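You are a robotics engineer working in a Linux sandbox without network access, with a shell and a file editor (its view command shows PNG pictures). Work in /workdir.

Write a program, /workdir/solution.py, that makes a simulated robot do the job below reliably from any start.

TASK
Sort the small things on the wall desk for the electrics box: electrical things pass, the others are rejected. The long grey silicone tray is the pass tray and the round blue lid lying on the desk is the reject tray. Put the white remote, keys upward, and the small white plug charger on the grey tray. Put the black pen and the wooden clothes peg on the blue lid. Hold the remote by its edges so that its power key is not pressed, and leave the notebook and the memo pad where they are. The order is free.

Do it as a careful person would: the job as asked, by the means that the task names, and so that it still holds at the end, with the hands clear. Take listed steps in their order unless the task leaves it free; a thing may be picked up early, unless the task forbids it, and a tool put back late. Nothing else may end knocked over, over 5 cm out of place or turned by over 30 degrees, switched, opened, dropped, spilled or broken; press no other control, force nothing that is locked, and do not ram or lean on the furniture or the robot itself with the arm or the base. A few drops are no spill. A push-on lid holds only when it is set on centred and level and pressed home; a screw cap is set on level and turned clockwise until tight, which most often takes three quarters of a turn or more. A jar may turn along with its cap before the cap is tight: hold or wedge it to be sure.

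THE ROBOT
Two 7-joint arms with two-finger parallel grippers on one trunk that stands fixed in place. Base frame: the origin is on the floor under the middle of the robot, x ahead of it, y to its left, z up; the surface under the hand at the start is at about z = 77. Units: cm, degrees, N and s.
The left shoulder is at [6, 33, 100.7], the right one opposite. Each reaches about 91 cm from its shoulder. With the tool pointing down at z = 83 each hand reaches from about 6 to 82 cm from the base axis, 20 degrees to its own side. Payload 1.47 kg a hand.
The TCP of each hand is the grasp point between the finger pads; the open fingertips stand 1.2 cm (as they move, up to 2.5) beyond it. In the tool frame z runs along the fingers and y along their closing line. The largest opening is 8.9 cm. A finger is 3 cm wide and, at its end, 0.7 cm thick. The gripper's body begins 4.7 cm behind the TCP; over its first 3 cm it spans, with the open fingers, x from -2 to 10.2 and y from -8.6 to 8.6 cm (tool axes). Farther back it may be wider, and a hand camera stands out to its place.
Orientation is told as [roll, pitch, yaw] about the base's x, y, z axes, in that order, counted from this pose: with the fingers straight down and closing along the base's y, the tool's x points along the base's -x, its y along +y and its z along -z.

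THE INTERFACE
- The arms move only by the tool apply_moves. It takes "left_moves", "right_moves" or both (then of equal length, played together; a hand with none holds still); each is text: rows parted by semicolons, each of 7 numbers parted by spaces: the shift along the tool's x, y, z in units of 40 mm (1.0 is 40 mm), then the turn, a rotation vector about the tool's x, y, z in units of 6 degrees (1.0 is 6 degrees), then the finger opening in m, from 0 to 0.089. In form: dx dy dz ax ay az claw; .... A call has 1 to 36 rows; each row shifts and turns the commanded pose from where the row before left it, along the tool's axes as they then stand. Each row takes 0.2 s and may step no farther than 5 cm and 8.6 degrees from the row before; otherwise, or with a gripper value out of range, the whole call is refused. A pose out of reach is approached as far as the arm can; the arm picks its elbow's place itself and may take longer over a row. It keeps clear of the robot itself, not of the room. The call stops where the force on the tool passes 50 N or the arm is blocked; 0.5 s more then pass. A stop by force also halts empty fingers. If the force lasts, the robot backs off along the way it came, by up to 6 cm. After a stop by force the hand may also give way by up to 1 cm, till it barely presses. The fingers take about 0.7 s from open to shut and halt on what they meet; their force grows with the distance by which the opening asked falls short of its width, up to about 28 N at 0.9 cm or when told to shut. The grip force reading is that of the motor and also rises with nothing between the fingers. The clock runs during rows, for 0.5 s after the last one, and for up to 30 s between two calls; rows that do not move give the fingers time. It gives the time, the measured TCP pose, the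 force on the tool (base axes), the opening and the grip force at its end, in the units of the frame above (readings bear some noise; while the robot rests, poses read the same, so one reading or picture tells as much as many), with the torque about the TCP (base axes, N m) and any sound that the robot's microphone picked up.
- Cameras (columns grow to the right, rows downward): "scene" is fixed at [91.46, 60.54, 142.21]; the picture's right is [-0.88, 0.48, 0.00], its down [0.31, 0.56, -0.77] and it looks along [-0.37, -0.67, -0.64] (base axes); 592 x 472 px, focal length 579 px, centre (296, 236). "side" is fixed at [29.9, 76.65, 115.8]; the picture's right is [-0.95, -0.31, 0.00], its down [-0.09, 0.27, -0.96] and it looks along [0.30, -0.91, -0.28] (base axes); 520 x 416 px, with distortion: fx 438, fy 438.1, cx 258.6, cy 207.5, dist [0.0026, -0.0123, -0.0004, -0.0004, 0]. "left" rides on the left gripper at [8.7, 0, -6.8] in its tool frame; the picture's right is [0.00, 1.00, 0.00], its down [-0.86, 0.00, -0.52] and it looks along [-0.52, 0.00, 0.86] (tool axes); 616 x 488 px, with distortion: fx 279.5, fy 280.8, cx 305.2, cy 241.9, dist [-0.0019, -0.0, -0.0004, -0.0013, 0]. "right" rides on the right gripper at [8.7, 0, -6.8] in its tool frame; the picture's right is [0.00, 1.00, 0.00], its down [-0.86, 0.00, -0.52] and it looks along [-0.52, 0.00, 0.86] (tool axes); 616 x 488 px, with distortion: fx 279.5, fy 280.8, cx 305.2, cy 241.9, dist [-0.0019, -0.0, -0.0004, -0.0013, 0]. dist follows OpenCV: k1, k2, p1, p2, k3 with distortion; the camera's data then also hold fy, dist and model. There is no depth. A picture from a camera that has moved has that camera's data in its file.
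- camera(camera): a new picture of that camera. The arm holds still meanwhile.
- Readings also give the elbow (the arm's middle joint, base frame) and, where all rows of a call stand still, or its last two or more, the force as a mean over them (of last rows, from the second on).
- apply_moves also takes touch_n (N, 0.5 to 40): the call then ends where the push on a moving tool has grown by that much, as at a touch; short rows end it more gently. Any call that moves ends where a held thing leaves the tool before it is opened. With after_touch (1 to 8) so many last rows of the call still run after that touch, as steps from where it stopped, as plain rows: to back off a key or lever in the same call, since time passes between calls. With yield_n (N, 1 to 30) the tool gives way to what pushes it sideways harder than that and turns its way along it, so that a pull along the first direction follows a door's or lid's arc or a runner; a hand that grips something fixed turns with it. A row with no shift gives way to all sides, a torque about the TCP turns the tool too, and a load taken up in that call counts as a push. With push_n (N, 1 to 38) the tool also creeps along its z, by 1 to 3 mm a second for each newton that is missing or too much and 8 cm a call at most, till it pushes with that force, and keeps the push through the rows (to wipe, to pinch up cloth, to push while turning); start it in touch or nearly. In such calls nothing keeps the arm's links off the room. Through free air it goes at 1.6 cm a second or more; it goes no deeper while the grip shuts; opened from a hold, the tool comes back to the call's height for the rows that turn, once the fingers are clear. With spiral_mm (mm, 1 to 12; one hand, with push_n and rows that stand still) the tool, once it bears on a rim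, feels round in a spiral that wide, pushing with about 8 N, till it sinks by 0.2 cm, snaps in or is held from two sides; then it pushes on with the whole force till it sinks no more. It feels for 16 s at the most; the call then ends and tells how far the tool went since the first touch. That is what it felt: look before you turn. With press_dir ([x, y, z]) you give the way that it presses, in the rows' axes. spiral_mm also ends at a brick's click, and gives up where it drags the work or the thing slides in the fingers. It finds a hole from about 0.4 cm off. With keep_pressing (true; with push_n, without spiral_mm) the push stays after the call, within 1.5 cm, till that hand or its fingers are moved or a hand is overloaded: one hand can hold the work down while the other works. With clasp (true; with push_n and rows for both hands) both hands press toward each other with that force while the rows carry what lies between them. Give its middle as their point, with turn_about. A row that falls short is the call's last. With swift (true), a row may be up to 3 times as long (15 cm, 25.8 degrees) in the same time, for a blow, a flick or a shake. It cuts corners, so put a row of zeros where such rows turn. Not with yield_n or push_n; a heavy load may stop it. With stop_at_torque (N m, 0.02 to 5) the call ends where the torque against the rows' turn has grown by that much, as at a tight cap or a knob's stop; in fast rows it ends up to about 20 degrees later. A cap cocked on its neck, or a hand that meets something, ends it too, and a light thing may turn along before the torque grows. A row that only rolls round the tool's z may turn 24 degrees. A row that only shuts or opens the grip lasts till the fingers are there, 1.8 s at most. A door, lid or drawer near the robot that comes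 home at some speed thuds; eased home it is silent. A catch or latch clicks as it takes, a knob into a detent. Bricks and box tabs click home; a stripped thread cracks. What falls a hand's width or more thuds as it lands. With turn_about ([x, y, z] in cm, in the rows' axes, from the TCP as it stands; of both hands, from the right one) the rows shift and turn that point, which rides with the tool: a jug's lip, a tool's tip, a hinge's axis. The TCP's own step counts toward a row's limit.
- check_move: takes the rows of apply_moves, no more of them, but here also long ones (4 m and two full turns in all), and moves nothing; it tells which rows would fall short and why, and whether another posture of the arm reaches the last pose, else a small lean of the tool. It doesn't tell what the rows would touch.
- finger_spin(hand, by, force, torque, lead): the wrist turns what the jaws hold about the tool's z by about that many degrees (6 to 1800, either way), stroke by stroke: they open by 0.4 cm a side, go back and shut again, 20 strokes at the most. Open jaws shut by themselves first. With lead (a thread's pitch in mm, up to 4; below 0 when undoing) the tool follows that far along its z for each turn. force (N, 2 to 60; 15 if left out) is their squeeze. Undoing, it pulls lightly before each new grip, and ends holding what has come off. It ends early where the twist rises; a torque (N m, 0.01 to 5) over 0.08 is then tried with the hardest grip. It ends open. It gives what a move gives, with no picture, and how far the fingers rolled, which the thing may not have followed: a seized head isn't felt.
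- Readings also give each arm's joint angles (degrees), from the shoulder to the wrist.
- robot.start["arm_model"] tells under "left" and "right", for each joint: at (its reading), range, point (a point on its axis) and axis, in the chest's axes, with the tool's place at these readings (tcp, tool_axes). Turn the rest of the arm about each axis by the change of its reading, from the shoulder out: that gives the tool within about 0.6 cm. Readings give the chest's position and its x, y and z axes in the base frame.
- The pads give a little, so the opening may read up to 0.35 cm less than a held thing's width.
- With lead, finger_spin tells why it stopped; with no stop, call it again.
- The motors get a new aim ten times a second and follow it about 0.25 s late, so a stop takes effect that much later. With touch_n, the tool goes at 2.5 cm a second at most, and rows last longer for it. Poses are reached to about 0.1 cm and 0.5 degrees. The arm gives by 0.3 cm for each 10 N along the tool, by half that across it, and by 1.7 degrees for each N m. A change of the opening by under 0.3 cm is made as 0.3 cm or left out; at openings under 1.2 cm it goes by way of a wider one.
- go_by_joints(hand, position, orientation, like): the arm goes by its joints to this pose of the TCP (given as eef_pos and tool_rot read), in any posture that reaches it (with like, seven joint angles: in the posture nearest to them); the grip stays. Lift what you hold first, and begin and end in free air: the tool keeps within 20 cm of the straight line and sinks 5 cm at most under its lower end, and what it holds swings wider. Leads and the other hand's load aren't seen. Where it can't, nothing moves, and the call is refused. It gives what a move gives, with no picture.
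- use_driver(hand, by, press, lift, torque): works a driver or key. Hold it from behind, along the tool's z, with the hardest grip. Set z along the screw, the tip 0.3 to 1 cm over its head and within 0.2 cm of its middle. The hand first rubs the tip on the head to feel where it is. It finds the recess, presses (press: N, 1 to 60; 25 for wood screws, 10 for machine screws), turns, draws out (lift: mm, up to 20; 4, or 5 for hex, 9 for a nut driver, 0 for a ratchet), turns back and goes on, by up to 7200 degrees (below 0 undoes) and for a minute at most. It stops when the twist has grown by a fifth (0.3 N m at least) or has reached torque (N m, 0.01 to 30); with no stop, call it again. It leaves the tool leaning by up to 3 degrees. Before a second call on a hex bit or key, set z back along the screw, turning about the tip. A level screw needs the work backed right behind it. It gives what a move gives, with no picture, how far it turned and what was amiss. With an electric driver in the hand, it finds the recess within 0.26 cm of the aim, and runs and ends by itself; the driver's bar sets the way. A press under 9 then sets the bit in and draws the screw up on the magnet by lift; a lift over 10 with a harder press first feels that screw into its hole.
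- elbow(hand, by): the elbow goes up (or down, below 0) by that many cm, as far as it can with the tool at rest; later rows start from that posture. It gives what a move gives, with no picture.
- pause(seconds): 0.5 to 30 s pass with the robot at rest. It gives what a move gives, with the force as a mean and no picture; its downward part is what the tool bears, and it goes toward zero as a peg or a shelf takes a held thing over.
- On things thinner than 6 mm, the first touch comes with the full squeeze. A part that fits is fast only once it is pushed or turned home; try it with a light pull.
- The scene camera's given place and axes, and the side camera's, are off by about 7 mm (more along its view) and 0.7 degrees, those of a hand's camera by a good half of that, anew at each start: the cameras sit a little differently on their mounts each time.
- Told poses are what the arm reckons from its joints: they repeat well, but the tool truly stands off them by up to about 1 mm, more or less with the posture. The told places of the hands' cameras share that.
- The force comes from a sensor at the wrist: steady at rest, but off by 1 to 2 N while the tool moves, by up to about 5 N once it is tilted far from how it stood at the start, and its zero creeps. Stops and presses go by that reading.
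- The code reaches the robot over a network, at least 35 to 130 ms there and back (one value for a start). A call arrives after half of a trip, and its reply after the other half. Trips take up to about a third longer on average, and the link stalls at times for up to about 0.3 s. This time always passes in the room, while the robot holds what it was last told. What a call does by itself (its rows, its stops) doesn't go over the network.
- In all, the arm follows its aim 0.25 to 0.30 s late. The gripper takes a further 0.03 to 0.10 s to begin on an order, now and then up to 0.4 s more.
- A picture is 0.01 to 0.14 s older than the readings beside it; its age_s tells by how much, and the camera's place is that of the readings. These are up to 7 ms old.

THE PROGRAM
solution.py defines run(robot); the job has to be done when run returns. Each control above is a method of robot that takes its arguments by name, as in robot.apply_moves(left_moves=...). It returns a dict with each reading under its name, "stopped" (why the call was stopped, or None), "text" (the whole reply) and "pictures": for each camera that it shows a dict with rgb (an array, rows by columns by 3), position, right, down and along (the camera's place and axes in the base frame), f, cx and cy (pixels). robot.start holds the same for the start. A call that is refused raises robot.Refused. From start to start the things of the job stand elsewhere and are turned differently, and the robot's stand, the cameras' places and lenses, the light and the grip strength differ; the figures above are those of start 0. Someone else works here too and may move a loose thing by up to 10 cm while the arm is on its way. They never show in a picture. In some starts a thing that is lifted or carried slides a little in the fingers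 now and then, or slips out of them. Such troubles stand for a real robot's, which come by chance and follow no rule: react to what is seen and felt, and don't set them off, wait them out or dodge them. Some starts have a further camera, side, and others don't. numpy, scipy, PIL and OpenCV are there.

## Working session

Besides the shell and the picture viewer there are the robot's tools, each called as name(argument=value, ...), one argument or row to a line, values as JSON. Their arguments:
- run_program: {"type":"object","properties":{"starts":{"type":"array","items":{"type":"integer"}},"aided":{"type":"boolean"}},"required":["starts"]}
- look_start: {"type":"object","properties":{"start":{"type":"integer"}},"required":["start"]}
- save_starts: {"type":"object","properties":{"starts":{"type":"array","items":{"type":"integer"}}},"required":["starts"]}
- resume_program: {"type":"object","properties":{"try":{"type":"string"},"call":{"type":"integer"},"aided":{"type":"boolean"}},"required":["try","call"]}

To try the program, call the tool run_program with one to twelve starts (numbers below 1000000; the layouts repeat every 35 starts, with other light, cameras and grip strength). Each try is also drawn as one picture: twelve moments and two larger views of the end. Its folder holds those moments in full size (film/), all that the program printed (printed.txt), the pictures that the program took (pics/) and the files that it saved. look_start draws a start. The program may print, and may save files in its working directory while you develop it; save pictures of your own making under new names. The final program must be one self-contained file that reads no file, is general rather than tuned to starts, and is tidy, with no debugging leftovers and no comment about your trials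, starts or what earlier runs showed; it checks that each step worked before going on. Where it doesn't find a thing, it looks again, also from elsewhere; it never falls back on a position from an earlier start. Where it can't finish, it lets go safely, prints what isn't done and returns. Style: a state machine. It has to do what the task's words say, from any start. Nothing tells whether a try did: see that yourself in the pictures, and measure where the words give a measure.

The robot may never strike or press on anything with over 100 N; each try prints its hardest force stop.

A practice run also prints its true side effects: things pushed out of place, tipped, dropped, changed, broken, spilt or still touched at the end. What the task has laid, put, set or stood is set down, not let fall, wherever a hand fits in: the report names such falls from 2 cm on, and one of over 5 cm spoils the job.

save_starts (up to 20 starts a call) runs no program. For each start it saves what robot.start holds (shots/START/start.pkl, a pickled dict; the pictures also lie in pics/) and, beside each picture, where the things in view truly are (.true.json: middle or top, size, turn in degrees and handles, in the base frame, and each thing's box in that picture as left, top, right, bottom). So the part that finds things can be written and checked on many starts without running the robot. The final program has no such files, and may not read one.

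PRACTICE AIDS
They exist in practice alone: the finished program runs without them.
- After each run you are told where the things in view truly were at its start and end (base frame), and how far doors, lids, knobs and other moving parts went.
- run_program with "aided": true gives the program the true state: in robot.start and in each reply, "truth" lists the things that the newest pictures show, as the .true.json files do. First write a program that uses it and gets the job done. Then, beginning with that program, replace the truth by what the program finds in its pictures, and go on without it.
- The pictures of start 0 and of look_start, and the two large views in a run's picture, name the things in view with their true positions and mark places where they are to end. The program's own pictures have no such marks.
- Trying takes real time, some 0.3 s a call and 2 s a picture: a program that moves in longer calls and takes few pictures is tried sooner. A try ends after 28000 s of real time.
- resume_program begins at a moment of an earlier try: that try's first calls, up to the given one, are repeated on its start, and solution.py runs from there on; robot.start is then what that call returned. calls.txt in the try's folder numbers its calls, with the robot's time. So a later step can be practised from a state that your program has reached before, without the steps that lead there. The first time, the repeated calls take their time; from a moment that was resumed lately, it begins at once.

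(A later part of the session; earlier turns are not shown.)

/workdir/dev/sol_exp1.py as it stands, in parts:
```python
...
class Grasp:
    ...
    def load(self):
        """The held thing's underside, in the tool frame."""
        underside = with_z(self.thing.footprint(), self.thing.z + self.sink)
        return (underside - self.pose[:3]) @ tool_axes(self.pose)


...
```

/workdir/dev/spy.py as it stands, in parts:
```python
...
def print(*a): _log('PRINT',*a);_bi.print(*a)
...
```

```bash
cd /workdir && cat src/e_job.py dev/spy.py; ls runs
```

```text
# ---------------------------------------------------------------- the state machine

MOST_TRIES = 8                # approaches to one thing
MOST_TROUBLES = 16
MOST_CHECKS = 3
TRAVEL_Z = DESK_Z + 10.0
CARRY_RISE = 2.0
STATIONS = ((-4, 25), (30, 24), (12, 30), (-20, 20), (52, 24))    # left of the lid, from the wall


class State(Enum):
    ORIENT = auto()           # find the lid and the wall
    SURVEY = auto()           # look for the things whose place isn't known
    CHOOSE = auto()           # plan the next thing's grasp and spot
    APPROACH = auto()         # hover over it and look again
    GRASP = auto()
    CARRY = auto()
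    PLACE = auto()
    RECOVER = auto()          # let go safely and draw back
    CHECK = auto()            # see that everything lies where it should
    REPORT = auto()
    END = auto()


def displaced(thing, other):
    """How far a thing's ends lie from those of another sighting of it."""
    turn = np.radians(abs(wrap(thing.yaw - other.yaw, 180)))
    return np.linalg.norm(thing.xy - other.xy) + turn * min(thing.shape.length / 2, 2.0)


class Job:
    """Each state is a method of the same name that tells the next state."""

    def __init__(self, robot):
        self.robot = robot
        self.room = Room()
        self.sight = Sight(self.room)
        self.hands = {name: Hand(robot, name) for name in HANDS}
        self.hand = self.hands["left"]
        self.sought = set(SHAPES)
        self.placed = set()
        self.transfer = self.spot = None
        self.failed = []
        self.tries = Counter()
        self.troubles = self.surveys = self.checks = 0

    def run(self):
        state = State.ORIENT
        while state is not State.END:
            try:
                state = getattr(self, state.name.lower())()
            except (Trouble, self.robot.Refused) as trouble:
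                print(f"Trouble in {state.name}: {trouble}")
                self.troubles += 1
                state = State.RECOVER if self.troubles <= MOST_TROUBLES + 2 else State.REPORT

    # ------------------------------------------------------------ states

    def orient(self):
        start = self.robot.start
        fixed = [View(picture) for name, picture in start["pictures"].items() if name not in HANDS]
        views = [(hand.name, hand.view(start)) for hand in self.hands.values()]
        turns = list(itertools.product((100, 50, 0), self.hands.values()))
        while not self.sight.orient([view for _, view in views], fixed):
            if not turns:
                return State.REPORT
            twist, hand = turns.pop(0)
            side, pose = np.sign(hand.arm.shoulder[1]), hand.pose
            yaw = np.sign(hand.arm.twist(pose)) * twist
            place = hand.arm.shoulder + [28, -8 * side, 5]
            hand.go([np.append(place, pose[3:]), np.append(place, [yaw, 20, 0])])
            views.append((hand.name, hand.view()))
        for camera, view in views:
            self.sight.take_bearings(camera, view)
        return State.SURVEY

    def survey(self):
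        wall, lid = self.room.wall, self.room.things["lid"]
        stations = [(lid.xy + turned(np.array([wall.distance(lid.xy) - depth, left]), wall.yaw), 36.0)
                    for left, depth in STATIONS]
        lost = [thing for thing in self.room.things.values() if thing.name in self.sought]
        least = 0 if self.surveys else 2
        self.surveys += 1
        visited = []
        for turn, (xy, distance) in enumerate(3 * stations if least else
                                              3 * ([(thing.xy, 26.0) for thing in lost[:2]] + stations)):
            needed = self.sought if turn < len(stations) else self.sought - {"memo", "notebook"}
            if turn >= least and not needed:
                break
            if self.go_to_lookout(xy, distance, visited):
                self.look()
        self.sought -= {"memo", "notebook"}
        return State.CHOOSE

    def choose(self):
        for name in GOALS:
            if name not in self.placed and self.tries[name] < MOST_TRIES and self.plan(name):
                return State.APPROACH
        return State.CHECK

    def approach(self):
        grasp, name = self.transfer, self.transfer.thing.name
        self.tries[name] += 1
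        self.take_hand(grasp.arm.name)
        self.travel(backed(grasp.pose, HOVER), grasp.opening)
        self.sought.add(name)
        if name not in self.look():
            self.failed.append(grasp)
            return State.SURVEY
        if (self.plan(name) and self.transfer.arm is grasp.arm
                and self.hand.is_at(backed(self.transfer.pose, HOVER), 2.5, 16)):
            return State.GRASP
        return State.CHOOSE

    def grasp(self):
        grasp, hand, name = self.transfer, self.hand, self.transfer.thing.name
        above = (grasp.thing.top + 0.7 - grasp.footing) / -tool_axes(grasp.pose)[2, 2]
        hand.opening = grasp.opening
        hand.go([backed(grasp.pose, HOVER), backed(grasp.pose, min(above, HOVER))], 1.5)
        if name not in self.look([name]) or displaced(self.room.things[name], grasp.thing) > 0.9:
            raise Trouble(f"the {name} is not where it was")
        touched = hand.feel(shifted(grasp.pose, 0.7 * UP), grasp.footing - DESK_Z + 1.6, 2.5)
        tips = carried(finger_points(grasp.opening), np.array([hand.pose, grasp.pose]))[..., 2].min(1)
        if not touched or tips[0] > grasp.footing + 0.45:
            raise Trouble(f"the fingers did not come down beside the {name}")
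        level = hand.pose[2] + tips[1] - grasp.footing - grasp.sink + 0.03
        hand.follow(np.array([[*grasp.pose[:2], level, *grasp.pose[3:]]]))
        hand.set_fingers(0.0)
        if not 0.55 * grasp.width < hand.gap < grasp.width + 0.7:
            raise Trouble(f"the fingers did not close on the {name}")
        return State.CARRY

    def carry(self):
        grasp, hand = self.transfer, self.hand
        height = max(grasp.thing.z, self.spot[2], DESK_Z + 1.2) + CARRY_RISE
        floor = grasp.pose[2] - grasp.sink + height - grasp.thing.z
        hand.go([shifted(hand.pose, (floor - hand.pose[2]) * UP)], 1.0)
        for _ in range(3):
            self.make_sure_of_hold()
            self.travel(grasp.moved_to(np.array([*self.spot[:2], height, self.spot[3]])), 0.0, floor)
            self.make_sure_of_hold()
            self.look()
            spots, costs = tray_spots(self.room, grasp.thing)
            change = np.abs(wrap(spots[:, 3] - self.spot[3])) / 20
            self.spot, _ = best_spot(self.room, grasp, spots, costs + change)
            if self.spot is None:
                raise Trouble(f"there is no room for the {grasp.thing.name}")
            if hand.is_at(grasp.moved_to(np.array([*self.spot[:2], height, self.spot[3]])), 2.0, 12):
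                return State.PLACE
        raise Trouble(f"the {GOALS[grasp.thing.name]} does not stay in its place")

    def place(self):
        grasp, hand, name = self.transfer, self.hand, self.transfer.thing.name
        pose = grasp.moved_to(self.spot)
        hand.go([shifted(pose, (hand.pose[2] - pose[2]) * UP)], 1.0)
        touched = hand.feel(shifted(pose, 1.2 * UP), 3.4, 4.0)
        self.make_sure_of_hold()
        if not touched:
            raise Trouble(f"nothing bears the {name}")
        wanted = self.room.things[name] = replace(grasp.thing_at(hand.pose, 1.0), z=self.spot[2])
        hand.set_fingers(grasp.opening, grasp.sink + 0.05)
        hand.go([backed(hand.pose, HOVER)], 1.5)
        self.transfer = None
        self.sought.add(name)
        self.look()
        if self.lies_right(name) and displaced(self.room.things[name], wanted) < 2.5:
            self.placed.add(name)
        return State.SURVEY

    def recover(self):
        grasp, hand = self.transfer, self.hand
        if hand.opening == 0:
            if hand.holds:
                hand.feel(hand.pose, grasp.thing_at(hand.pose, 0).z - DESK_Z + 1.5, 4.0)
            else:
                hand.follow(between(hand.pose, shifted(hand.pose, 2 * UP), 1.0))
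            self.room.things[grasp.thing.name] = replace(grasp.thing_at(hand.pose, 10.0), z=DESK_Z)
            self.room.fallen.add(grasp.thing.name)
            hand.set_fingers(grasp.opening, 0.1)
        if hand.pose[2] < TRAVEL_Z:
            back = min(HOVER, (TRAVEL_Z - hand.pose[2]) / -tool_axes(hand.pose)[2, 2])
            hand.follow(trace(hand.pose, [backed(hand.pose, back)] * 2, 1.5))
        if self.troubles > MOST_TROUBLES or not self.room.wall:
            return State.REPORT
        if grasp:
            self.failed.append(grasp)
            self.sought.add(grasp.thing.name)
            self.transfer = None
            self.look()
        return State.SURVEY

    def check(self):
        self.checks += 1
        self.sought |= set(GOALS) | set(GOALS.values())
        self.survey()
        self.placed = {name for name in self.placed if self.lies_right(name)}
        return State.REPORT if len(self.placed) == len(GOALS) or self.checks >= MOST_CHECKS else State.CHOOSE

    def report(self):
        for name, tray in GOALS.items():
            if name in self.sought:
                print(f"Not done: the {name} could not be found.")
            elif not self.lies_right(name):
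                print(f"Not done: the {name} is not on the {tray}.")
        return State.END

    # ------------------------------------------------------------ steps

    def look(self, names=SHAPES):
        """Updates the room from the working hand's camera, and tells what it shows."""
        view = self.hand.view()
        if self.hand.holds:
            load = self.transfer.thing_at(self.hand.pose, 0.0)
            view.hide(corners(load))
            names = [name for name in names if name != load.name]
        seen = self.sight.study(self.hand.name, view, names, self.sought)
        self.sought -= seen
        return seen

    def lies_right(self, name):
        if not {name, GOALS[name]} <= set(self.room.things):
            return False
        tray = self.room.things[GOALS[name]]
        return tray.distance(self.room.things[name].footprint()).max() + tray.shape.rim < 0.8

    def make_sure_of_hold(self):
        if not self.hand.holds:
            raise Trouble(f"the {self.transfer.thing.name} slipped out")

    def plan(self, name):
        """Plans a thing's grasp and its spot.  Tells whether there is a way."""
        self.transfer = self.spot = None
        if {name, GOALS[name]} & self.sought:
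            return False
        thing = self.room.things[name]
        candidates = []
        for hand in self.hands.values():
            here = hand.pose
            for grasp in grasps(self.room, hand.arm, thing):
                miss = np.abs(here - grasp.pose)
                at_hand = miss[:3].max() < 2 * HOVER and miss[3:].max() < 13
                failures = sum(other.arm is hand.arm and other.thing.name == name
                               and np.abs(other.pose - grasp.pose)[:2].max() < 1.5
                               and np.abs(other.pose - grasp.pose)[3:].max() < 13 for other in self.failed)
                candidates.append(replace(grasp, cost=grasp.cost + 1.5 * (not at_hand) + 3 * failures))
        self.transfer, self.spot = best_transfer(self.room, candidates, *tray_spots(self.room, thing))
        return self.transfer is not None

    def travel(self, pose, opening, floor=TRAVEL_Z):
        hand = self.hand
        grasp = self.transfer if hand.holds else None
        stops = route(self.room, hand.arm, hand.pose, pose, max(opening, hand.gap), floor, grasp)
        if stops is None:
            raise Trouble(f"there is no free way for the {hand.name} hand")
        hand.opening = opening
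        hand.go(stops, 1.5 if grasp else 3.0)

    def take_hand(self, name):
        """Makes a hand the working one, with the other out of its way."""
        for hand in self.hands.values():
            pose = parking(self.room, hand.arm)
            if hand.name != name and not hand.is_at(pose, 6.0, 20):
                self.hand = hand
                self.travel(pose, WIDE_OPEN)
        self.hand = self.hands[name]

    def go_to_lookout(self, xy, distance, visited):
        """Takes a camera to a new place from which it sees a point.  Tells whether it has."""
        options = [(cost + 3.0 * (hand is not self.hand), hand, pose)
                   for hand in self.hands.values()
                   for pose, cost in lookouts(self.room, hand.arm, xy, distance)
                   if all(np.linalg.norm(pose[:3] - other[:3]) > 12 or abs(wrap(pose[3] - other[3])) > 50
                          for other in visited)]
        for _, hand, pose in sorted(options, key=lambda option: option[0])[:4]:
            if route(self.room, hand.arm, hand.pose, pose, WIDE_OPEN, TRAVEL_Z):
                visited.append(pose)
                self.take_hand(hand.name)
                self.travel(pose, WIDE_OPEN)
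                return True
        return False


def run(robot):
    Job(robot).run()


import pickle as _pk,builtins as _bi,time as _tm
_F=open('dbg.txt','w')
def _log(*a): _bi.print(*a,file=_F,flush=True)
def print(*a): _log('PRINT',*a);_bi.print(*a)
_NAMES={'air conditioner remote':('remote',90),'silicone iron rest':('tray',90),'pen':('pen',-90),'blue tub lid':('lid',0),'clothes peg':('peg',0),'plug charger':('charger',0),'notebook':('notebook',90),'memo pad':('memo',90),'wet wipes tub':('tub',0)}
def _tthing(t):
    n,dy=_NAMES[t['name']];xy=np.array(t['centre'][:2]);yaw=t['yaw']+dy
    if n=='charger': xy=xy-.85*heading(yaw)
    if n=='peg' and t['tilt']<45: xy=xy+.38*heading(yaw+90)
    if n=='pen': xy=xy-.4*heading(yaw)
    return Thing(n,SHAPES.get(n,TUB),xy,t['foot_top_z'][0],yaw,t['tilt'])
class _Spy:
    def __init__(s,r): s.r=r;s.start=r.start;s.Refused=r.Refused;s.log=[('start',{},r.start)];s.truth={}
    def __getattr__(s,n):
        f=getattr(s.r,n)
        def g(**k):
            r=f(**k);s.log.append((n,k,r))
            if n=='camera': s.truth={_NAMES[t['name']][0]:_tthing(t) for t in r.get('truth',[]) if t['name'] in _NAMES}
            if n=='apply_moves':
                h='left' if 'left_moves' in k else 'right'
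                _log('   .',len(s.log)-1,r['clock'],h,k[h+'_moves'].count(';')+1,r[h+'_eef_pos'],r[h+'_tool_rot'],'F',r[h+'_contact_force'],'gap',r[h+'_finger_gap'],'q',np.round(r[h+'_joint angles']).astype(int).tolist(),'STOP '+str(r['stopped'])[:90] if r['stopped'] else '')
            return r
        return g
class _Job(Job):
    def look(s,names=SHAPES):
        t0=_tm.process_time();old=dict(s.room.things);seen=super().look(names);out=[]
        for n in [*SHAPES,'tub']:
            a=s.room.things.get(n);b=s.robot.truth.get(n)
            if n in seen or a is not old.get(n):
                m=n+('' if a is not old.get(n) else '=')+('*' if a.shape is not SHAPES.get(n,TUB) else '')
                if n in old and displaced(a,old[n])>1.5 and n not in('lid','tub'): m+=' MOVED(%.1f)'%displaced(a,old[n])
                if b:
                    e=b.local(a.xy);dy=0 if n in('lid','tub') else wrap(a.yaw-b.yaw,360 if n in('peg','charger','remote') else 180)
                    m+='(%.1f %.1f %.0f%s)'%(*e,dy,' tilt%d'%b.error if b.error>3 and n not in('lid','pen') else '')+(' BAD' if np.linalg.norm(e)>1.2 or abs(wrap(dy,180))>8 else '')
                out.append(m)
        _log('  look',len(s.robot.log)-1,s.hand.name,' '.join(out),'| sought',*sorted(s.sought),'| cpu %.1f'%(_tm.process_time()-t0))
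        return seen
    def plan(s,name):
        t0=_tm.process_time();ok=super().plan(name);g=s.transfer
        if ok: _log('  plan',name,g.arm.name,g.pose.round(1).tolist(),'open %.1f w %.1f foot %.1f cost %.1f'%(g.opening,g.width,g.footing,g.cost),'spot',s.spot.round(1).tolist(),'cpu %.1f'%(_tm.process_time()-t0))
        else: _log('  NO PLAN',name,s.room.things.get(name) and (s.room.things[name].xy.round(1),round(s.room.things[name].yaw)))
        return ok
for _s in State:
    if _s is not State.END:
        def _w(self,_n=_s.name.lower()):
            _log(_n.upper());return getattr(Job,_n)(self)
        setattr(_Job,_s.name.lower(),_w)
def run(robot):
    robot=_Spy(robot)
    try: _Job(robot).run()
    finally: _pk.dump(robot.log,open('log.pkl','wb'))
002_start0
003_start0
004_start0
005_start10
005_start17
005_start4
005_start6
006_start6
007_start1
007_start11
007_start2
007_start3
007_start5
007_start7
007_start8
007_start9
```

run_program(
  starts=[0],
  aided=true,
)

```text
start 0: the program ran to its end; ended at 208 s after 95 calls; force stops 0; side effects: none; picture: runs/008_start0/film.png
truly, at the start (base frame, cm): air conditioner remote middle [57.6, 11.0, 79.1], turned -45.0 degrees; silicone iron rest middle [44.4, -10.4, 77.6], turned 45.0 degrees; pen middle [65.0, 10.7, 78.7], turned -55.0 degrees; blue tub lid middle [70.9, -10.1, 77.5], turned -45.0 degrees; clothes peg middle [78.0, -16.0, 77.5], turned 47.0 degrees; plug charger middle [83.9, 18.8, 78.2], turned 126.0 degrees; power key middle [57.3, 10.6, 80.2], slid to -0.0 (shut 0.0, open 0.2); notebook middle [61.3, 7.3, 77.6], turned -51.0 degrees; memo pad middle [57.6, -1.0, 78.6], turned -69.0 degrees; right desk drawer middle [62.7, 2.9, 68.0], slid to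 0.0 (shut 0.0, open 28.0); peg jaw middle [77.8, -15.2, 77.5], turned to -0.0 degrees (shut 0.0, open 15.0)
truly, at the end (base frame, cm): air conditioner remote middle [42.1, -8.0, 78.5], turned -133.0 degrees; silicone iron rest middle [44.4, -10.4, 77.6], turned 45.0 degrees; pen middle [70.4, -10.3, 78.4], turned -60.0 degrees; blue tub lid middle [70.9, -10.1, 77.5], turned -45.0 degrees; clothes peg middle [69.4, -7.4, 78.4], turned 30.0 degrees; plug charger middle [50.4, -17.2, 78.8], turned -133.0 degrees; power key middle [41.7, -7.7, 79.6], slid to -0.0 (shut 0.0, open 0.2); memo pad middle [57.6, -1.0, 78.6], turned -69.0 degrees; notebook middle [61.3, 7.3, 77.6], turned -51.0 degrees; peg jaw middle [69.5, -6.6, 78.4], turned to -0.0 degrees (shut 0.0, open 15.0); right desk drawer middle [62.7, 2.9, 68.0], slid to 0.0 (shut 0.0, open 28.0)
truly, parts that move: power key slides from 0 (shut) to 2 (open) mm: -0 at the start, -0 to -0 on the way, -0 at the end; right desk drawer slides from 0 (shut) to 280 (open) mm: 0 at the start, 0 to 0 on the way, 0 at the end; peg jaw turns from 0 (shut) to 15 (open) degrees: -0 at the start, -0 to -0 on the way, -0 at the end; left desk drawer slides from 0 (shut) to 280 (open) mm: 0 at the start, 0 to 0 on the way, 0 at the end
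Trouble in PLACE: the left hand fell short of its aim
```

```bash
cd /workdir && cut -c1-260 runs/008_start0/dbg.txt
```

```text
ORIENT
SURVEY
   . 1 6.4 right 26 [27.97, -31.03, 105.64] [0.3, 0.1, 179.9] F [-0.1, 0.2, -0.1] gap 8.88 q [12, -52, -4, 142, -4, 90, 10] 
   . 2 11.8 left 24 [56.17, -3.31, 103.6] [0.1, 19.9, 150.1] F [0.2, 0.2, 0.0] gap 8.88 q [60, 14, -26, 96, 5, 51, 3] 
  look 3 left lid(0.0 0.1 0) tray(-0.0 -0.1 2) notebook(0.1 0.1 -1) memo(-0.1 0.1 0) remote(0.2 0.3 6) pen(-0.2 0.5 1) | sought charger peg | cpu 1.6
   . 4 16.8 left 14 [76.04, 20.59, 102.52] [0.0, 30.1, 164.9] F [0.1, -0.1, -0.1] gap 8.88 q [33, 29, -30, 84, 25, 42, -20] 
  look 5 left lid=(0.0 0.1 0) notebook=(0.1 0.1 -1) charger(-0.1 -0.1 0) tub(0.1 0.3 0) | sought peg | cpu 0.6
   . 6 19.8 left 9 [63.46, 10.83, 103.57] [-0.1, 20.0, 164.9] F [0.1, 0.1, -0.1] gap 8.88 q [51, 14, -33, 98, 7, 51, 2] 
  look 7 left lid(0.2 0.1 0) tray=(-0.0 -0.1 2) notebook(0.2 -0.1 0) memo(0.0 -0.5 -0) remote(0.2 -0.1 0) charger(-0.0 -0.1 -0) pen(-0.2 0.6 -0) peg(0.3 -0.1 0) | sought | cpu 0.6
CHOOSE
  plan pen right [65.8, 10.6, 81.1, 34.9, 15.0, 0.0] open 2.8 w 1.0 foot 78.2 cost 2.1 spot [71.2, -10.2, 77.9, 30.0] cpu 0.9
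APPROACH
   . 8 25.8 left 19 [27.94, 40.89, 105.59] [0.3, 0.2, -179.9] F [0.2, -0.1, 0.1] gap 8.88 q [30, -60, -28, 140, -24, 96, 13] 
   . 9 31.4 right 23 [64.5, 9.84, 87.09] [-0.4, 15.0, -145.2] F [0.0, -0.2, 0.4] gap 2.76 q [29, 46, 11, 71, -10, 49, 7] 
  look 10 right lid=(0.2 0.1 0) notebook=(0.2 -0.1 0) pen(-0.0 0.1 -1) | sought | cpu 0.2
  plan pen right [65.5, 10.7, 81.2, 34.0, 10.0, 5.0] open 2.8 w 1.0 foot 78.2 cost 0.7 spot [71.2, -10.2, 77.9, 30.0] cpu 0.4
GRASP
   . 11 34.1 right 7 [65.37, 10.35, 82.88] [-5.1, 10.1, -147.0] F [-0.2, 0.1, 0.1] gap 2.76 q [28, 57, 13, 58, -7, 56, 4] 
  look 12 right pen(-0.0 0.2 -1) | sought | cpu 0.1
   . 13 38.1 right 36 [65.63, 10.62, 81.07] [-5.0, 10.1, -147.0] F [-0.5, -0.2, 0.7] gap 2.76 q [28, 59, 12, 57, -7, 55, 4] STOP stopped in row 16 (right hand): the force on the tool changed by as much as was asked; the
   . 14 38.9 right 1 [65.51, 10.66, 81.07] [-5.0, 10.1, -147.0] F [-0.2, -0.2, -0.2] gap 2.76 q [28, 59, 12, 57, -7, 54, 4] 
   . 15 40.6 right 4 [65.54, 10.76, 81.2] [-4.8, 9.8, -146.9] F [-0.8, -0.6, 3.4] gap 0.96 q [29, 59, 12, 56, -7, 56, 4] 
CARRY
   . 16 41.9 right 3 [65.48, 10.71, 83.0] [-4.8, 9.7, -146.9] F [-0.1, 0.2, -0.3] gap 0.96 q [29, 58, 12, 55, -7, 58, 4] 
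   . 17 46.0 right 18 [71.36, -10.32, 83.02] [-5.3, 10.2, -150.8] F [0.3, -0.2, -0.1] gap 0.96 q [8, 46, 13, 76, -3, 50, -12] 
  look 18 right lid(-0.2 -0.1 0) peg(0.2 0.3 -0) | sought | cpu 0.2
PLACE
   . 19 47.4 right 2 [70.77, -10.29, 83.02] [-5.0, 9.7, -150.7] F [-0.1, 0.0, 0.1] gap 0.96 q [8, 45, 13, 78, -3, 50, -11] 
   . 20 52.3 right 36 [70.89, -10.29, 80.96] [-5.3, 10.0, -150.8] F [-0.1, 0.1, 1.1] gap 0.96 q [8, 47, 13, 78, -3, 47, -12] STOP stopped in row 22 (right hand): the force on the tool changed by as much as was asked; the
   . 21 53.9 right 4 [70.91, -10.28, 81.06] [-5.3, 10.0, -150.8] F [0.0, 0.1, -0.1] gap 2.83 q [8, 47, 13, 78, -3, 47, -12] 
   . 22 55.5 right 5 [70.2, -11.25, 86.97] [-5.3, 10.0, -150.8] F [0.1, -0.2, -0.1] gap 2.83 q [7, 41, 14, 79, -2, 53, -12] 
  look 23 right lid(-0.2 0.1 0) memo(0.0 -0.7 2) pen(0.0 0.2 -1) peg(0.1 0.2 -1) | sought | cpu 0.2
SURVEY
CHOOSE
  plan peg right [77.8, -15.7, 79.3, 136.5, -20.0, 0.0] open 8.9 w 7.2 foot 77.0 cost 6.5 spot [69.1, -7.0, 77.9, 30.0] cpu 0.6
APPROACH
   . 24 62.2 right 24 [76.32, -14.35, 84.91] [0.1, -20.1, -43.9] F [0.0, -0.1, -0.1] gap 8.88 q [11, 55, 17, 59, -36, 63, -101] 
  look 25 right pen=(0.0 0.2 -1) peg(-0.0 0.1 -1) | sought | cpu 0.3
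  plan peg right [77.8, -15.9, 79.3, 135.9, -20.0, 0.0] open 8.9 w 7.2 foot 77.0 cost 5.0 spot [69.1, -7.0, 77.9, 30.0] cpu 0.3
GRASP
   . 26 64.4 right 5 [77.37, -15.38, 80.97] [-0.1, -20.0, -43.8] F [-0.3, -0.2, 0.1] gap 8.88 q [10, 60, 16, 56, -37, 60, -101] 
  look 27 right peg(-0.1 0.2 2) | sought | cpu 0.2
   . 28 69.8 right 23 [77.84, -15.89, 78.67] [-0.1, -19.9, -44.3] F [-0.2, -0.1, 0.5] gap 8.88 q [10, 63, 15, 54, -37, 59, -101] STOP stopped in row 23 (right hand): the force on the tool changed by as much as was asked; the
   . 29 70.8 right 1 [77.74, -15.88, 79.37] [0.0, -20.1, -43.9] F [-0.2, 0.1, -0.1] gap 8.88 q [10, 62, 15, 56, -37, 58, -101] 
   . 30 72.6 right 4 [77.73, -15.88, 79.33] [0.0, -20.0, -43.9] F [-0.3, 0.2, 0.2] gap 7.2 q [10, 62, 15, 56, -37, 58, -101] 
CARRY
   . 31 74.2 right 5 [77.81, -15.9, 82.53] [0.0, -20.0, -43.8] F [0.2, -0.1, 0.0] gap 7.2 q [10, 60, 16, 54, -36, 62, -103] 
   . 32 77.2 right 12 [69.29, -7.22, 82.45] [0.1, -20.0, -60.1] F [-0.2, 0.1, -0.2] gap 7.2 q [20, 52, 14, 65, -34, 67, -77] 
  look 33 right lid=(-0.2 0.1 0) | sought | cpu 0.3
PLACE
   . 34 78.6 right 2 [69.17, -7.18, 82.42] [0.1, -20.0, -60.1] F [-0.2, 0.0, -0.4] gap 7.2 q [20, 52, 14, 65, -34, 67, -76] 
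   . 35 83.8 right 36 [69.27, -7.14, 80.29] [0.1, -20.0, -60.1] F [-0.1, 0.4, 0.7] gap 7.2 q [20, 54, 14, 66, -35, 65, -76] STOP stopped in row 23 (right hand): the force on the tool changed by as much as was asked; the
   . 36 85.5 right 4 [69.24, -7.16, 80.37] [0.1, -20.0, -60.1] F [-0.2, 0.1, 0.1] gap 8.88 q [20, 54, 14, 66, -35, 65, -76] 
   . 37 87.1 right 5 [68.27, -5.27, 85.98] [0.1, -20.0, -60.0] F [0.0, -0.2, -0.3] gap 8.88 q [22, 50, 15, 63, -33, 72, -77] 
  look 38 right lid(-0.2 0.1 0) pen(-0.0 -0.0 -0) peg(0.0 0.1 -0) | sought | cpu 0.5
SURVEY
CHOOSE
  plan remote left [57.8, 11.1, 80.6, 45.5, 0.0, 0.0] open 6.8 w 4.8 foot 78.2 cost 1.5 spot [42.3, -8.3, 77.6, 316.9] cpu 0.3
APPROACH
   . 39 95.8 right 36 [25.13, -30.02, 105.75] [0.1, -0.9, -173.5] F [-0.3, -0.2, -0.4] gap 8.88 q [-21, -60, 16, 143, 13, 97, -18] 
   . 40 97.0 right 3 [28.04, -31.0, 105.67] [0.0, -0.4, 179.8] F [0.0, 0.3, -0.1] gap 8.88 q [-26, -55, 18, 142, 14, 93, -15] 
   . 41 101.6 left 19 [57.86, 11.14, 86.58] [0.1, -0.1, -134.5] F [0.3, 0.0, -0.2] gap 6.8 q [42, 25, -22, 103, 11, 54, 61] 
  look 42 left memo(0.2 -0.5 3) remote(0.2 -0.0 0) | sought | cpu 0.4
  plan remote left [57.8, 11.2, 80.6, 45.5, 0.0, 0.0] open 6.8 w 4.8 foot 78.2 cost 0.0 spot [42.3, -8.3, 77.6, 316.9] cpu 0.2
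GRASP
   . 43 103.9 left 5 [57.76, 11.22, 83.16] [-0.2, 0.3, -134.4] F [0.1, -0.1, 0.2] gap 6.8 q [43, 28, -23, 104, 14, 50, 59] 
  look 44 left remote(0.1 0.1 -2) | sought | cpu 0.2
   . 45 109.1 left 36 [57.77, 11.1, 80.2] [0.0, -0.2, -134.4] F [-0.4, 0.1, 1.0] gap 6.8 q [42, 31, -22, 105, 16, 46, 58] STOP stopped in row 22 (left hand): the force on the tool changed by as much as was asked; the 
   . 46 109.9 left 1 [57.78, 11.18, 80.72] [-0.1, -0.2, -134.6] F [0.2, -0.3, 0.4] gap 6.8 q [42, 31, -22, 105, 15, 47, 58] 
   . 47 111.7 left 4 [57.76, 11.2, 80.69] [-0.1, -0.2, -134.9] F [0.0, -0.3, 0.0] gap 4.8 q [42, 31, -22, 105, 15, 47, 58] 
CARRY
   . 48 112.9 left 3 [57.79, 11.16, 82.55] [-0.1, -0.2, -134.9] F [0.1, 0.0, -1.0] gap 4.8 q [43, 29, -22, 105, 14, 49, 58] 
   . 49 118.5 left 25 [42.35, -8.28, 82.52] [-0.4, 0.3, 136.9] F [0.1, 0.1, -1.1] gap 4.8 q [50, 25, -1, 109, 0, 46, 6] 
  look 50 left  | sought | cpu 0.2
PLACE
   . 51 119.9 left 2 [42.35, -8.28, 82.57] [0.2, 0.0, 137.0] F [0.2, 0.1, -0.9] gap 4.8 q [49, 25, -1, 108, 1, 47, 5] 
   . 52 124.4 left 36 [42.32, -8.3, 80.07] [0.2, 0.0, 137.0] F [0.1, -0.2, 0.8] gap 4.8 q [49, 28, -1, 109, 1, 44, 5] STOP stopped in row 20 (left hand): the force on the tool changed by as much as was asked; the 
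   . 53 126.0 left 4 [42.34, -8.28, 80.16] [0.2, 0.0, 137.0] F [-0.2, -0.3, 0.0] gap 6.84 q [49, 27, -1, 109, 1, 44, 5] 
   . 54 127.6 left 5 [42.41, -8.26, 86.17] [0.2, 0.0, 137.0] F [0.1, -0.1, 0.2] gap 6.84 q [49, 22, 0, 107, 0, 52, 5] 
  look 55 left remote(0.1 0.0 -0) | sought | cpu 0.3
SURVEY
CHOOSE
  plan charger left [84.0, 18.5, 80.2, -54.4, 30.0, 5.0] open 6.0 w 3.6 foot 77.0 cost 3.6 spot [51.1, -16.5, 77.6, 576.9] cpu 0.6
APPROACH
   . 56 133.2 left 20 [81.89, 20.55, 85.46] [-6.2, 29.6, 122.2] F [0.0, 0.1, 0.3] gap 6.01 q [1, 53, 8, 66, 21, 40, -65] 
  look 57 left charger MOVED(6.7)(-0.2 -0.1 6) tub(-0.5 0.2 0) | sought | cpu 0.3
  plan charger left [85.5, 12.2, 80.2, -43.5, 35.0, 5.0] open 6.0 w 3.6 foot 77.0 cost 2.7 spot [51.1, -16.5, 77.6, 576.9] cpu 0.3
CHOOSE
  plan charger left [85.5, 12.2, 80.2, -43.5, 35.0, 5.0] open 6.0 w 3.6 foot 77.0 cost 2.7 spot [51.1, -16.5, 77.6, 576.9] cpu 0.3
APPROACH
   . 58 136.2 left 6 [82.68, 14.23, 85.03] [-5.9, 34.8, 133.3] F [0.1, 0.1, 0.3] gap 6.01 q [8, 54, 6, 69, 22, 27, -52] 
  look 59 left charger(-0.2 -0.0 1) | sought | cpu 0.3
  plan charger left [85.5, 12.2, 80.1, -48.0, 40.0, 5.0] open 6.0 w 3.6 foot 77.0 cost 3.0 spot [51.1, -16.5, 77.6, 576.9] cpu 0.4
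GRASP
   . 60 138.7 left 6 [83.5, 14.04, 83.31] [-6.7, 39.8, 127.7] F [-0.2, 0.1, 0.2] gap 6.01 q [2, 58, 14, 68, 25, 24, -64] 
  look 61 left charger(-0.2 -0.0 -1) | sought | cpu 0.2
   . 62 144.2 left 28 [85.41, 12.24, 79.92] [-6.1, 40.0, 128.1] F [-0.3, -0.1, 0.9] gap 6.04 q [5, 68, 13, 55, 24, 26, -61] STOP stopped in row 23 (left hand): the force on the tool changed by as much as was asked; the 
   . 63 145.0 left 1 [85.4, 12.09, 80.18] [-6.7, 39.8, 127.7] F [-0.2, 0.3, 0.3] gap 6.01 q [6, 67, 13, 55, 23, 26, -61] 
   . 64 146.8 left 4 [85.49, 12.19, 80.24] [-6.7, 39.8, 127.7] F [-0.1, 0.2, -0.1] gap 3.72 q [6, 67, 13, 55, 23, 26, -61] 
CARRY
   . 65 148.4 left 5 [85.42, 12.18, 83.3] [-6.6, 39.8, 127.7] F [-0.1, 0.2, -0.3] gap 3.72 q [6, 64, 12, 57, 23, 28, -59] 
   . 66 155.8 left 34 [50.69, -16.84, 83.24] [-6.6, 39.9, -147.4] F [0.2, -0.1, -0.4] gap 3.72 q [90, 77, -68, 59, 26, 75, 81] 
  look 67 left memo=(0.2 -0.5 3) | sought | cpu 0.2
PLACE
   . 68 157.1 left 2 [50.76, -17.01, 83.28] [-6.6, 39.9, -147.4] F [0.1, 0.4, -0.5] gap 3.72 q [90, 77, -68, 58, 26, 75, 82] 
   . 69 162.0 left 36 [50.72, -16.87, 80.79] [-6.6, 39.8, -147.4] F [0.1, 0.2, 0.4] gap 3.72 q [90, 78, -67, 59, 26, 73, 83] STOP stopped in row 22 (left hand): the force on the tool changed by as much as was asked; the 
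   . 70 163.6 left 4 [50.72, -16.87, 80.8] [-6.6, 39.8, -147.4] F [0.0, 0.2, 0.0] gap 6.01 q [90, 78, -67, 59, 26, 73, 83] 
   . 71 166.8 left 5 [48.26, -19.25, 84.89] [-6.5, 39.7, -147.3] F [-0.1, 0.0, -0.3] gap 6.01 q [46, 68, 45, 48, -76, 99, 115] 
   . 72 167.6 left 2 [48.28, -19.24, 84.86] [-6.5, 39.8, -147.3] F [0.0, 0.2, -0.2] gap 6.01 q [46, 68, 45, 48, -76, 99, 115] 
PRINT Trouble in PLACE: the left hand fell short of its aim
RECOVER
   . 73 168.4 left 3 [48.28, -19.24, 84.87] [-6.5, 39.8, -147.3] F [0.0, 0.3, 0.1] gap 6.01 q [46, 68, 45, 48, -76, 99, 115] 
  look 74 left remote=(0.1 0.0 -0) charger(-0.2 -0.0 -0) | sought | cpu 0.4
SURVEY
CHOOSE
  plan charger right [51.0, -16.3, 80.1, 35.5, 0.0, 0.0] open 4.7 w 3.6 foot 77.6 cost 2.5 spot [51.1, -16.5, 77.6, 586.9] cpu 1.0
APPROACH
   . 75 171.1 left 26 [48.29, -19.23, 85.47] [-6.5, 39.8, -147.3] F [-0.2, 0.1, -0.2] gap 8.88 q [46, 67, 45, 48, -76, 100, 115] 
   . 76 176.4 left 24 [28.04, 41.15, 105.6] [0.2, 0.2, 180.0] F [0.1, -0.2, 0.2] gap 8.88 q [-102, 88, 146, 134, -43, 125, 49] 
   . 77 180.1 right 15 [51.0, -16.23, 86.18] [-0.1, -0.1, -144.4] F [-0.7, 0.0, 0.1] gap 4.68 q [-25, 14, 47, 123, -14, 48, -5] 
  look 78 right remote=(0.1 0.0 -0) charger(-0.2 -0.1 1) | sought | cpu 0.2
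  plan charger right [51.0, -16.2, 80.1, 36.8, 0.0, 0.0] open 4.7 w 3.6 foot 77.6 cost 1.0 spot [51.1, -16.5, 77.6, 586.9] cpu 0.7
GRASP
   . 79 182.4 right 4 [51.01, -16.23, 83.25] [0.4, 0.1, -143.2] F [-0.6, 0.1, 0.2] gap 4.68 q [-25, 18, 47, 124, -20, 44, -2] 
  look 80 right charger(-0.3 -0.0 1) | sought | cpu 0.1
   . 81 186.8 right 33 [50.99, -16.22, 79.91] [0.0, 0.0, -143.2] F [-0.7, 0.0, 0.2] gap 4.68 q [-22, 23, 43, 125, -24, 40, 1] STOP stopped in row 18 (right hand): the force on the tool changed by as much as was asked; the
   . 82 187.6 right 1 [51.0, -16.24, 80.19] [0.0, 0.0, -143.2] F [-0.4, -0.2, 0.0] gap 4.68 q [-22, 23, 43, 125, -24, 41, 1] 
   . 83 189.2 right 4 [51.01, -16.24, 80.21] [0.0, 0.0, -143.2] F [-0.3, -0.2, 0.3] gap 3.6 q [-22, 23, 43, 125, -24, 41, 1] 
CARRY
   . 84 190.6 right 4 [51.04, -16.27, 82.7] [0.0, 0.0, -143.2] F [-0.6, -0.2, -0.8] gap 3.6 q [-24, 19, 46, 124, -20, 44, -2] 
   . 85 192.4 right 6 [51.08, -16.51, 82.66] [-0.1, 0.0, -133.3] F [-0.3, 0.0, -0.5] gap 3.6 q [-26, 20, 47, 124, -21, 44, -12] 
  look 86 right  | sought | cpu 0.2
PLACE
   . 87 193.6 right 2 [51.07, -16.51, 82.64] [-0.1, 0.0, -132.9] F [-0.5, 0.0, -0.3] gap 3.6 q [-26, 20, 47, 124, -21, 44, -12] 
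   . 88 198.5 right 36 [51.11, -16.4, 80.22] [-0.1, 0.0, -132.9] F [-0.4, -0.2, 0.8] gap 3.6 q [-23, 23, 44, 125, -25, 41, -9] STOP stopped in row 22 (right hand): the force on the tool changed by as much as was asked; the
   . 89 200.1 right 4 [51.11, -16.4, 80.22] [-0.1, 0.0, -133.4] F [-0.6, -0.1, 0.1] gap 4.68 q [-23, 23, 44, 125, -25, 41, -9] 
   . 90 201.7 right 5 [51.1, -16.43, 86.24] [-0.1, 0.0, -133.4] F [-0.3, -0.1, 0.1] gap 4.68 q [-28, 15, 50, 123, -15, 48, -15] 
  look 91 right remote=(0.1 0.0 -0) charger(-0.2 -0.1 1) | sought | cpu 0.2
SURVEY
CHOOSE
CHECK
SURVEY
   . 92 204.6 right 10 [66.59, -10.92, 93.6] [0.2, 20.0, -164.6] F [-0.6, 0.1, 0.2] gap 8.88 q [-10, 26, 35, 99, -26, 41, 22] 
  look 93 right lid(-0.1 0.1 0) memo(-0.1 -0.3 -1) charger=(-0.2 -0.1 1) pen(-0.1 0.3 -0) peg(-0.1 -0.1 0) | sought remote tray | cpu 0.3
   . 94 208.0 right 12 [40.78, -12.51, 93.56] [-0.2, 20.2, -150.1] F [-0.7, -0.1, 0.0] gap 8.88 q [-7, -29, 38, 151, 31, 35, -22] 
  look 95 right tray(0.7 0.1 1) remote(-0.1 0.1 0) charger(-0.1 -0.4 1) | sought | cpu 0.3
REPORT
```

View /workdir/runs/008_start0/film.png

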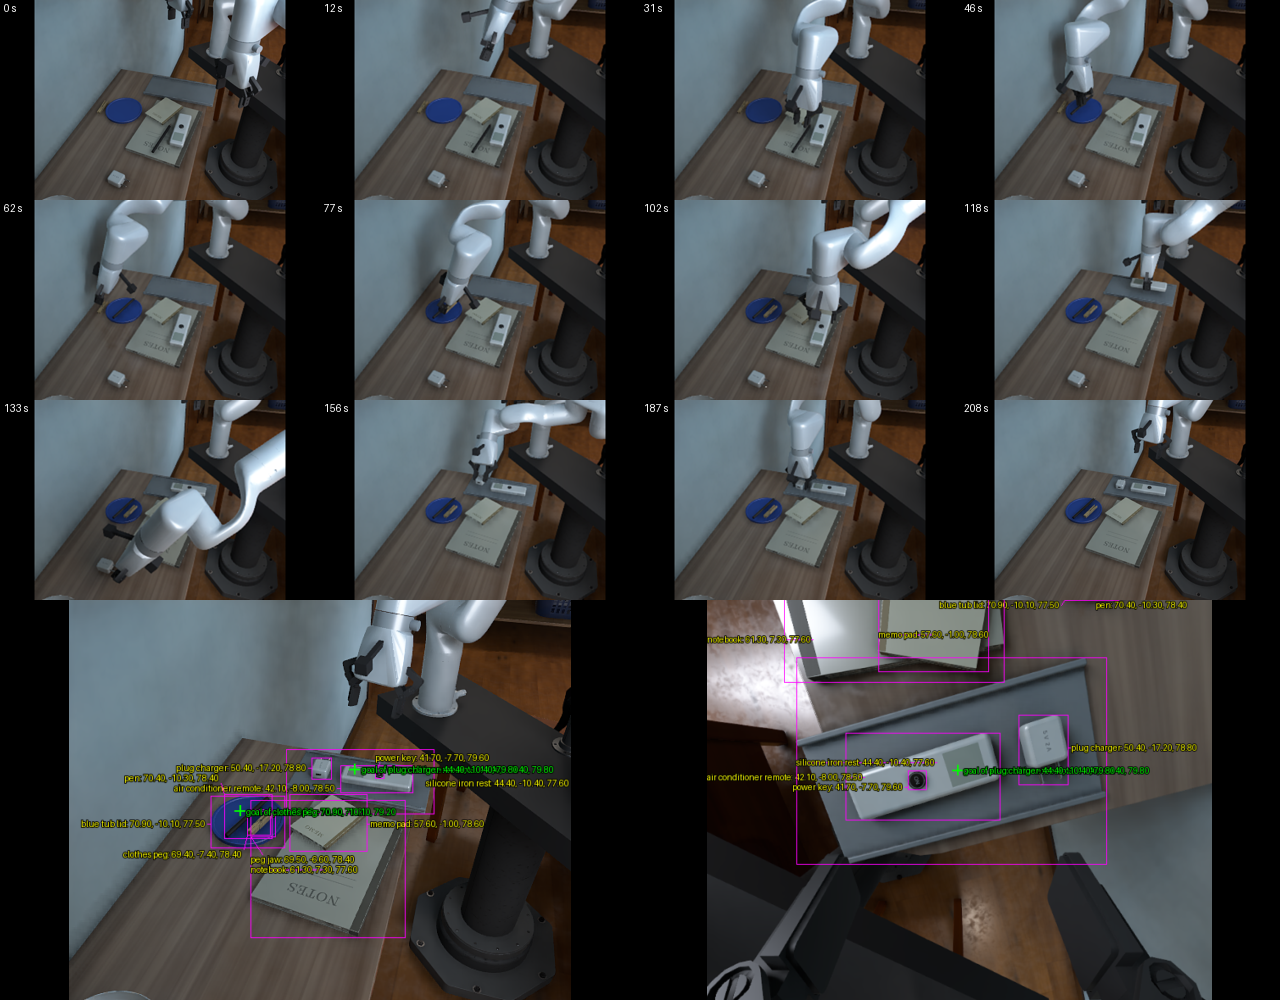

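```bash
cd /workdir && cat dev/tab.py && python dev/tab.py 2>&1 | cut -c1-250 | head -30; python - <<'E'
import pickle,numpy as np
L=pickle.load(open('/workdir/runs/008_start0/log.pkl','rb'))
for i in (2,8,9,39,40,41,56,65,66,70,71,72,75,76,77):
    n,k,r=L[i]
    print(i,r['left_eef_pos'],r['left_elbow'],r['right_eef_pos'],r['right_elbow'])
print(L[71][2]['text'][:900])
E
```

```text
import json,glob,sys,pickle
def truth(i):
    T={}
    for f in glob.glob(f'/workdir/shots/{i}/pics/*.true.json'):
        for t in json.load(open(f))['things']: T[t['name']]=t
    return T
if __name__=='__main__':
    names=set()
    for i in range(20): names|=set(truth(i))
    print(names)
    for n in sorted(names):
        print(n)
        for i in range(20):
            t=truth(i).get(n)
            if t: print('  ',i,t['centre'],t.get('size'),t.get('yaw'),t.get('tilt'),t.get('foot_top_z'),t.get('axis',''))
    for i in range(20):
        s=pickle.load(open(f'shots/{i}/start.pkl','rb'))
        print(i,s['left_eef_pos'],s['left_tool_rot'],s['right_eef_pos'],s['right_tool_rot'],s['chest position'],list(s['pictures']),s['pictures']['scene']['position'],s['pictures']['scene']['f'],s['pictures']['left']['f'],s['pictures']['left']['rgb'].shape)
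{'peg jaw', 'memo pad', 'right desk drawer', 'air conditioner remote', 'plug charger', 'clothes peg', 'pen', 'wet wipes tub', 'silicone iron rest', 'notebook', 'power key', 'blue tub lid'}
air conditioner remote
   0 [57.6, 11.0, 79.1] [4.8, 15.0, 1.9] -45.0 0 [78.2, 80.1] 
   1 [67.0, 8.8, 79.1] [4.8, 15.0, 1.9] -45.0 0 [78.2, 80.1] 
   2 [57.6, 11.0, 79.1] [4.8, 15.0, 1.9] -45.0 0 [78.2, 80.1] 
   3 [57.4, 11.2, 79.1] [4.8, 15.0, 1.9] -45.0 0 [78.2, 80.1] 
   4 [57.8, 10.8, 79.1] [4.8, 15.0, 1.9] -45.0 0 [78.2, 80.1] 
   5 [65.5, 14.3, 79.1] [4.8, 15.0, 1.9] -45.0 0 [78.2, 80.1] 
   6 [56.6, 26.6, 79.1] [4.8, 15.0, 1.9] -45.0 0 [78.2, 80.1] 
   7 [58.7, 14.6, 79.1] [4.8, 15.0, 1.9] -45.0 0 [78.2, 80.1] 
   8 [57.3, 11.3, 79.1] [4.8, 15.0, 1.9] -45.0 0 [78.2, 80.1] 
   9 [58.1, 17.6, 79.1] [4.8, 15.0, 1.9] -45.0 0 [78.2, 80.1] 
   10 [57.6, 11.0, 79.1] [4.8, 15.0, 1.9] -45.0 0 [78.2, 80.1] 
   11 [55.4, 18.4, 79.1] [4.8, 15.0, 1.9] -45.0 0 [78.2, 80.1] 
   12 [60.9, 7.7, 79.1] [4.8, 15.0, 1.9] -45.0 0 [78.2, 80.1] 
   13 [65.5, 7.3, 79.1] [4.8, 15.0, 1.9] -45.0 0 [78.2, 80.1] 
   14 [62.2, 6.5, 79.1] [4.8, 15.0, 1.9] -45.0 0 [78.2, 80.1] 
   15 [68.8, 10.6, 79.1] [4.8, 15.0, 1.9] -45.0 0 [78.2, 80.1] 
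   16 [64.8, 6.6, 79.1] [4.8, 15.0, 1.9] -45.0 0 [78.2, 80.1] 
   17 [57.9, 13.8, 79.1] [4.8, 15.0, 1.9] -45.0 0 [78.2, 80.1] 
   18 [57.1, 18.6, 79.1] [4.8, 15.0, 1.9] -45.0 0 [78.2, 80.1] 
   19 [58.5, 10.1, 79.1] [4.8, 15.0, 1.9] -45.0 0 [78.2, 80.1] 
blue tub lid
   0 [70.9, -10.1, 77.5] [14.6, 14.6, 1.0] -45.0 0 [77.0, 77.9] 
   1 [80.3, -12.3, 77.5] [14.6, 14.6, 1.0] -45.0 0 [77.0, 77.9] 
   2 [70.9, -10.1, 77.5] [14.6, 14.6, 1.0] -45.0 0 [77.0, 77.9] 
   3 [70.7, -9.9, 77.5] [14.6, 14.6, 1.0] -45.0 0 [77.0, 77.9] 
   4 [71.1, -10.3, 77.5] [14.6, 14.6, 1.0] -45.0 0 [77.0, 77.9] 
   5 [78.8, -6.8, 77.5] [14.6, 14.6, 1.0] -45.0 0 [77.0, 77.9] 
   6 [69.9, 5.5, 77.5] [14.6, 14.6, 1.0] -45.0 0 [77.0, 77.9] 
2 [56.17, -3.31, 103.6] [13.77, 24.19, 128.0] [27.97, -31.02, 105.64] [-13.4, -37.62, 122.8]
8 [27.94, 40.89, 105.59] [-12.69, 46.69, 119.3] [27.98, -31.02, 105.64] [-13.4, -37.62, 122.8]
9 [27.95, 40.9, 105.6] [-12.69, 46.69, 119.3] [64.5, 9.84, 87.09] [27.2, -20.1, 117.19]
39 [27.94, 40.88, 105.6] [-12.7, 46.71, 119.41] [25.13, -30.02, 105.75] [-14.88, -23.4, 119.59]
40 [27.95, 40.89, 105.59] [-12.7, 46.71, 119.41] [28.04, -31.0, 105.67] [-12.41, -22.31, 121.49]
41 [57.86, 11.14, 86.58] [19.91, 23.2, 125.1] [28.02, -31.0, 105.67] [-12.49, -22.31, 121.5]
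56 [81.89, 20.55, 85.46] [32.61, 32.0, 114.1] [28.02, -30.99, 105.67] [-12.5, -22.39, 121.49]
65 [85.42, 12.18, 83.3] [34.31, 29.18, 109.19] [28.01, -31.0, 105.67] [-12.5, -22.39, 121.49]
66 [50.69, -16.84, 83.24] [10.59, 3.99, 105.51] [28.01, -31.0, 105.67] [-12.5, -22.39, 121.49]
70 [50.72, -16.87, 80.8] [10.8, 3.9, 104.5] [28.01, -31.0, 105.67] [-12.5, -22.39, 121.49]
71 [48.26, -19.25, 84.89] [23.01, 9.79, 108.51] [28.01, -31.0, 105.67] [-12.5, -22.39, 121.49]
72 [48.28, -19.24, 84.86] [23.01, 9.79, 108.51] [28.01, -31.0, 105.67] [-12.5, -22.39, 121.49]
75 [48.29, -19.23, 85.47] [22.92, 9.79, 108.69] [28.01, -31.0, 105.67] [-12.5, -22.39, 121.49]
76 [28.04, 41.15, 105.6] [2.8, 62.1, 105.89] [28.01, -31.0, 105.67] [-12.5, -22.39, 121.49]
77 [28.09, 41.11, 105.58] [2.8, 62.1, 105.89] [51.0, -16.23, 86.18] [17.3, -34.01, 128.21]
clock: 166.8
left_eef_pos: [48.26, -19.25, 84.89]
left_tool_rot: [-6.5, 39.7, -147.3]
left_contact_force: [-0.1, 0.0, -0.3]
left_wrist_torque: [0.01, -0.03, 0.0]
left_finger_gap: 6.01
left_grip_force: 0.1
left_joint angles: [46.3, 67.5, 45.4, 47.9, -76.1, 99.3, 115.4]
left_elbow: [23.01, 9.79, 108.51]
left hand out of reach, approached as far as the arm can: row 4 (row 4: the arm would meet the other arm; short by 0.8 cm and 0.0 degrees)
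right_eef_pos: [28.01, -31.0, 105.67]
right_tool_rot: [0.0, -0.3, 179.9]
right_contact_force: [0.0, 0.0, 0.2]
right_wrist_torque: [0.0, 0.02, -0.01]
right_finger_gap: 8.88
right_grip_force: 0.0
right_joint angles: [-25.6, -55.4, 17.7, 141.6, 14.4, 92.8, -14.5]
right_elbow: [-12.5, -22.39, 121.49]
left joints allow a turn about the tool's z of: [290.0, -30.0]
chest position: [0.0, -0.01, 100.7]
chest axes: [[1.0, 0.0, 0.0], [0.0, 1.0, 0.0], [0.0, 0.0, 1.0
```

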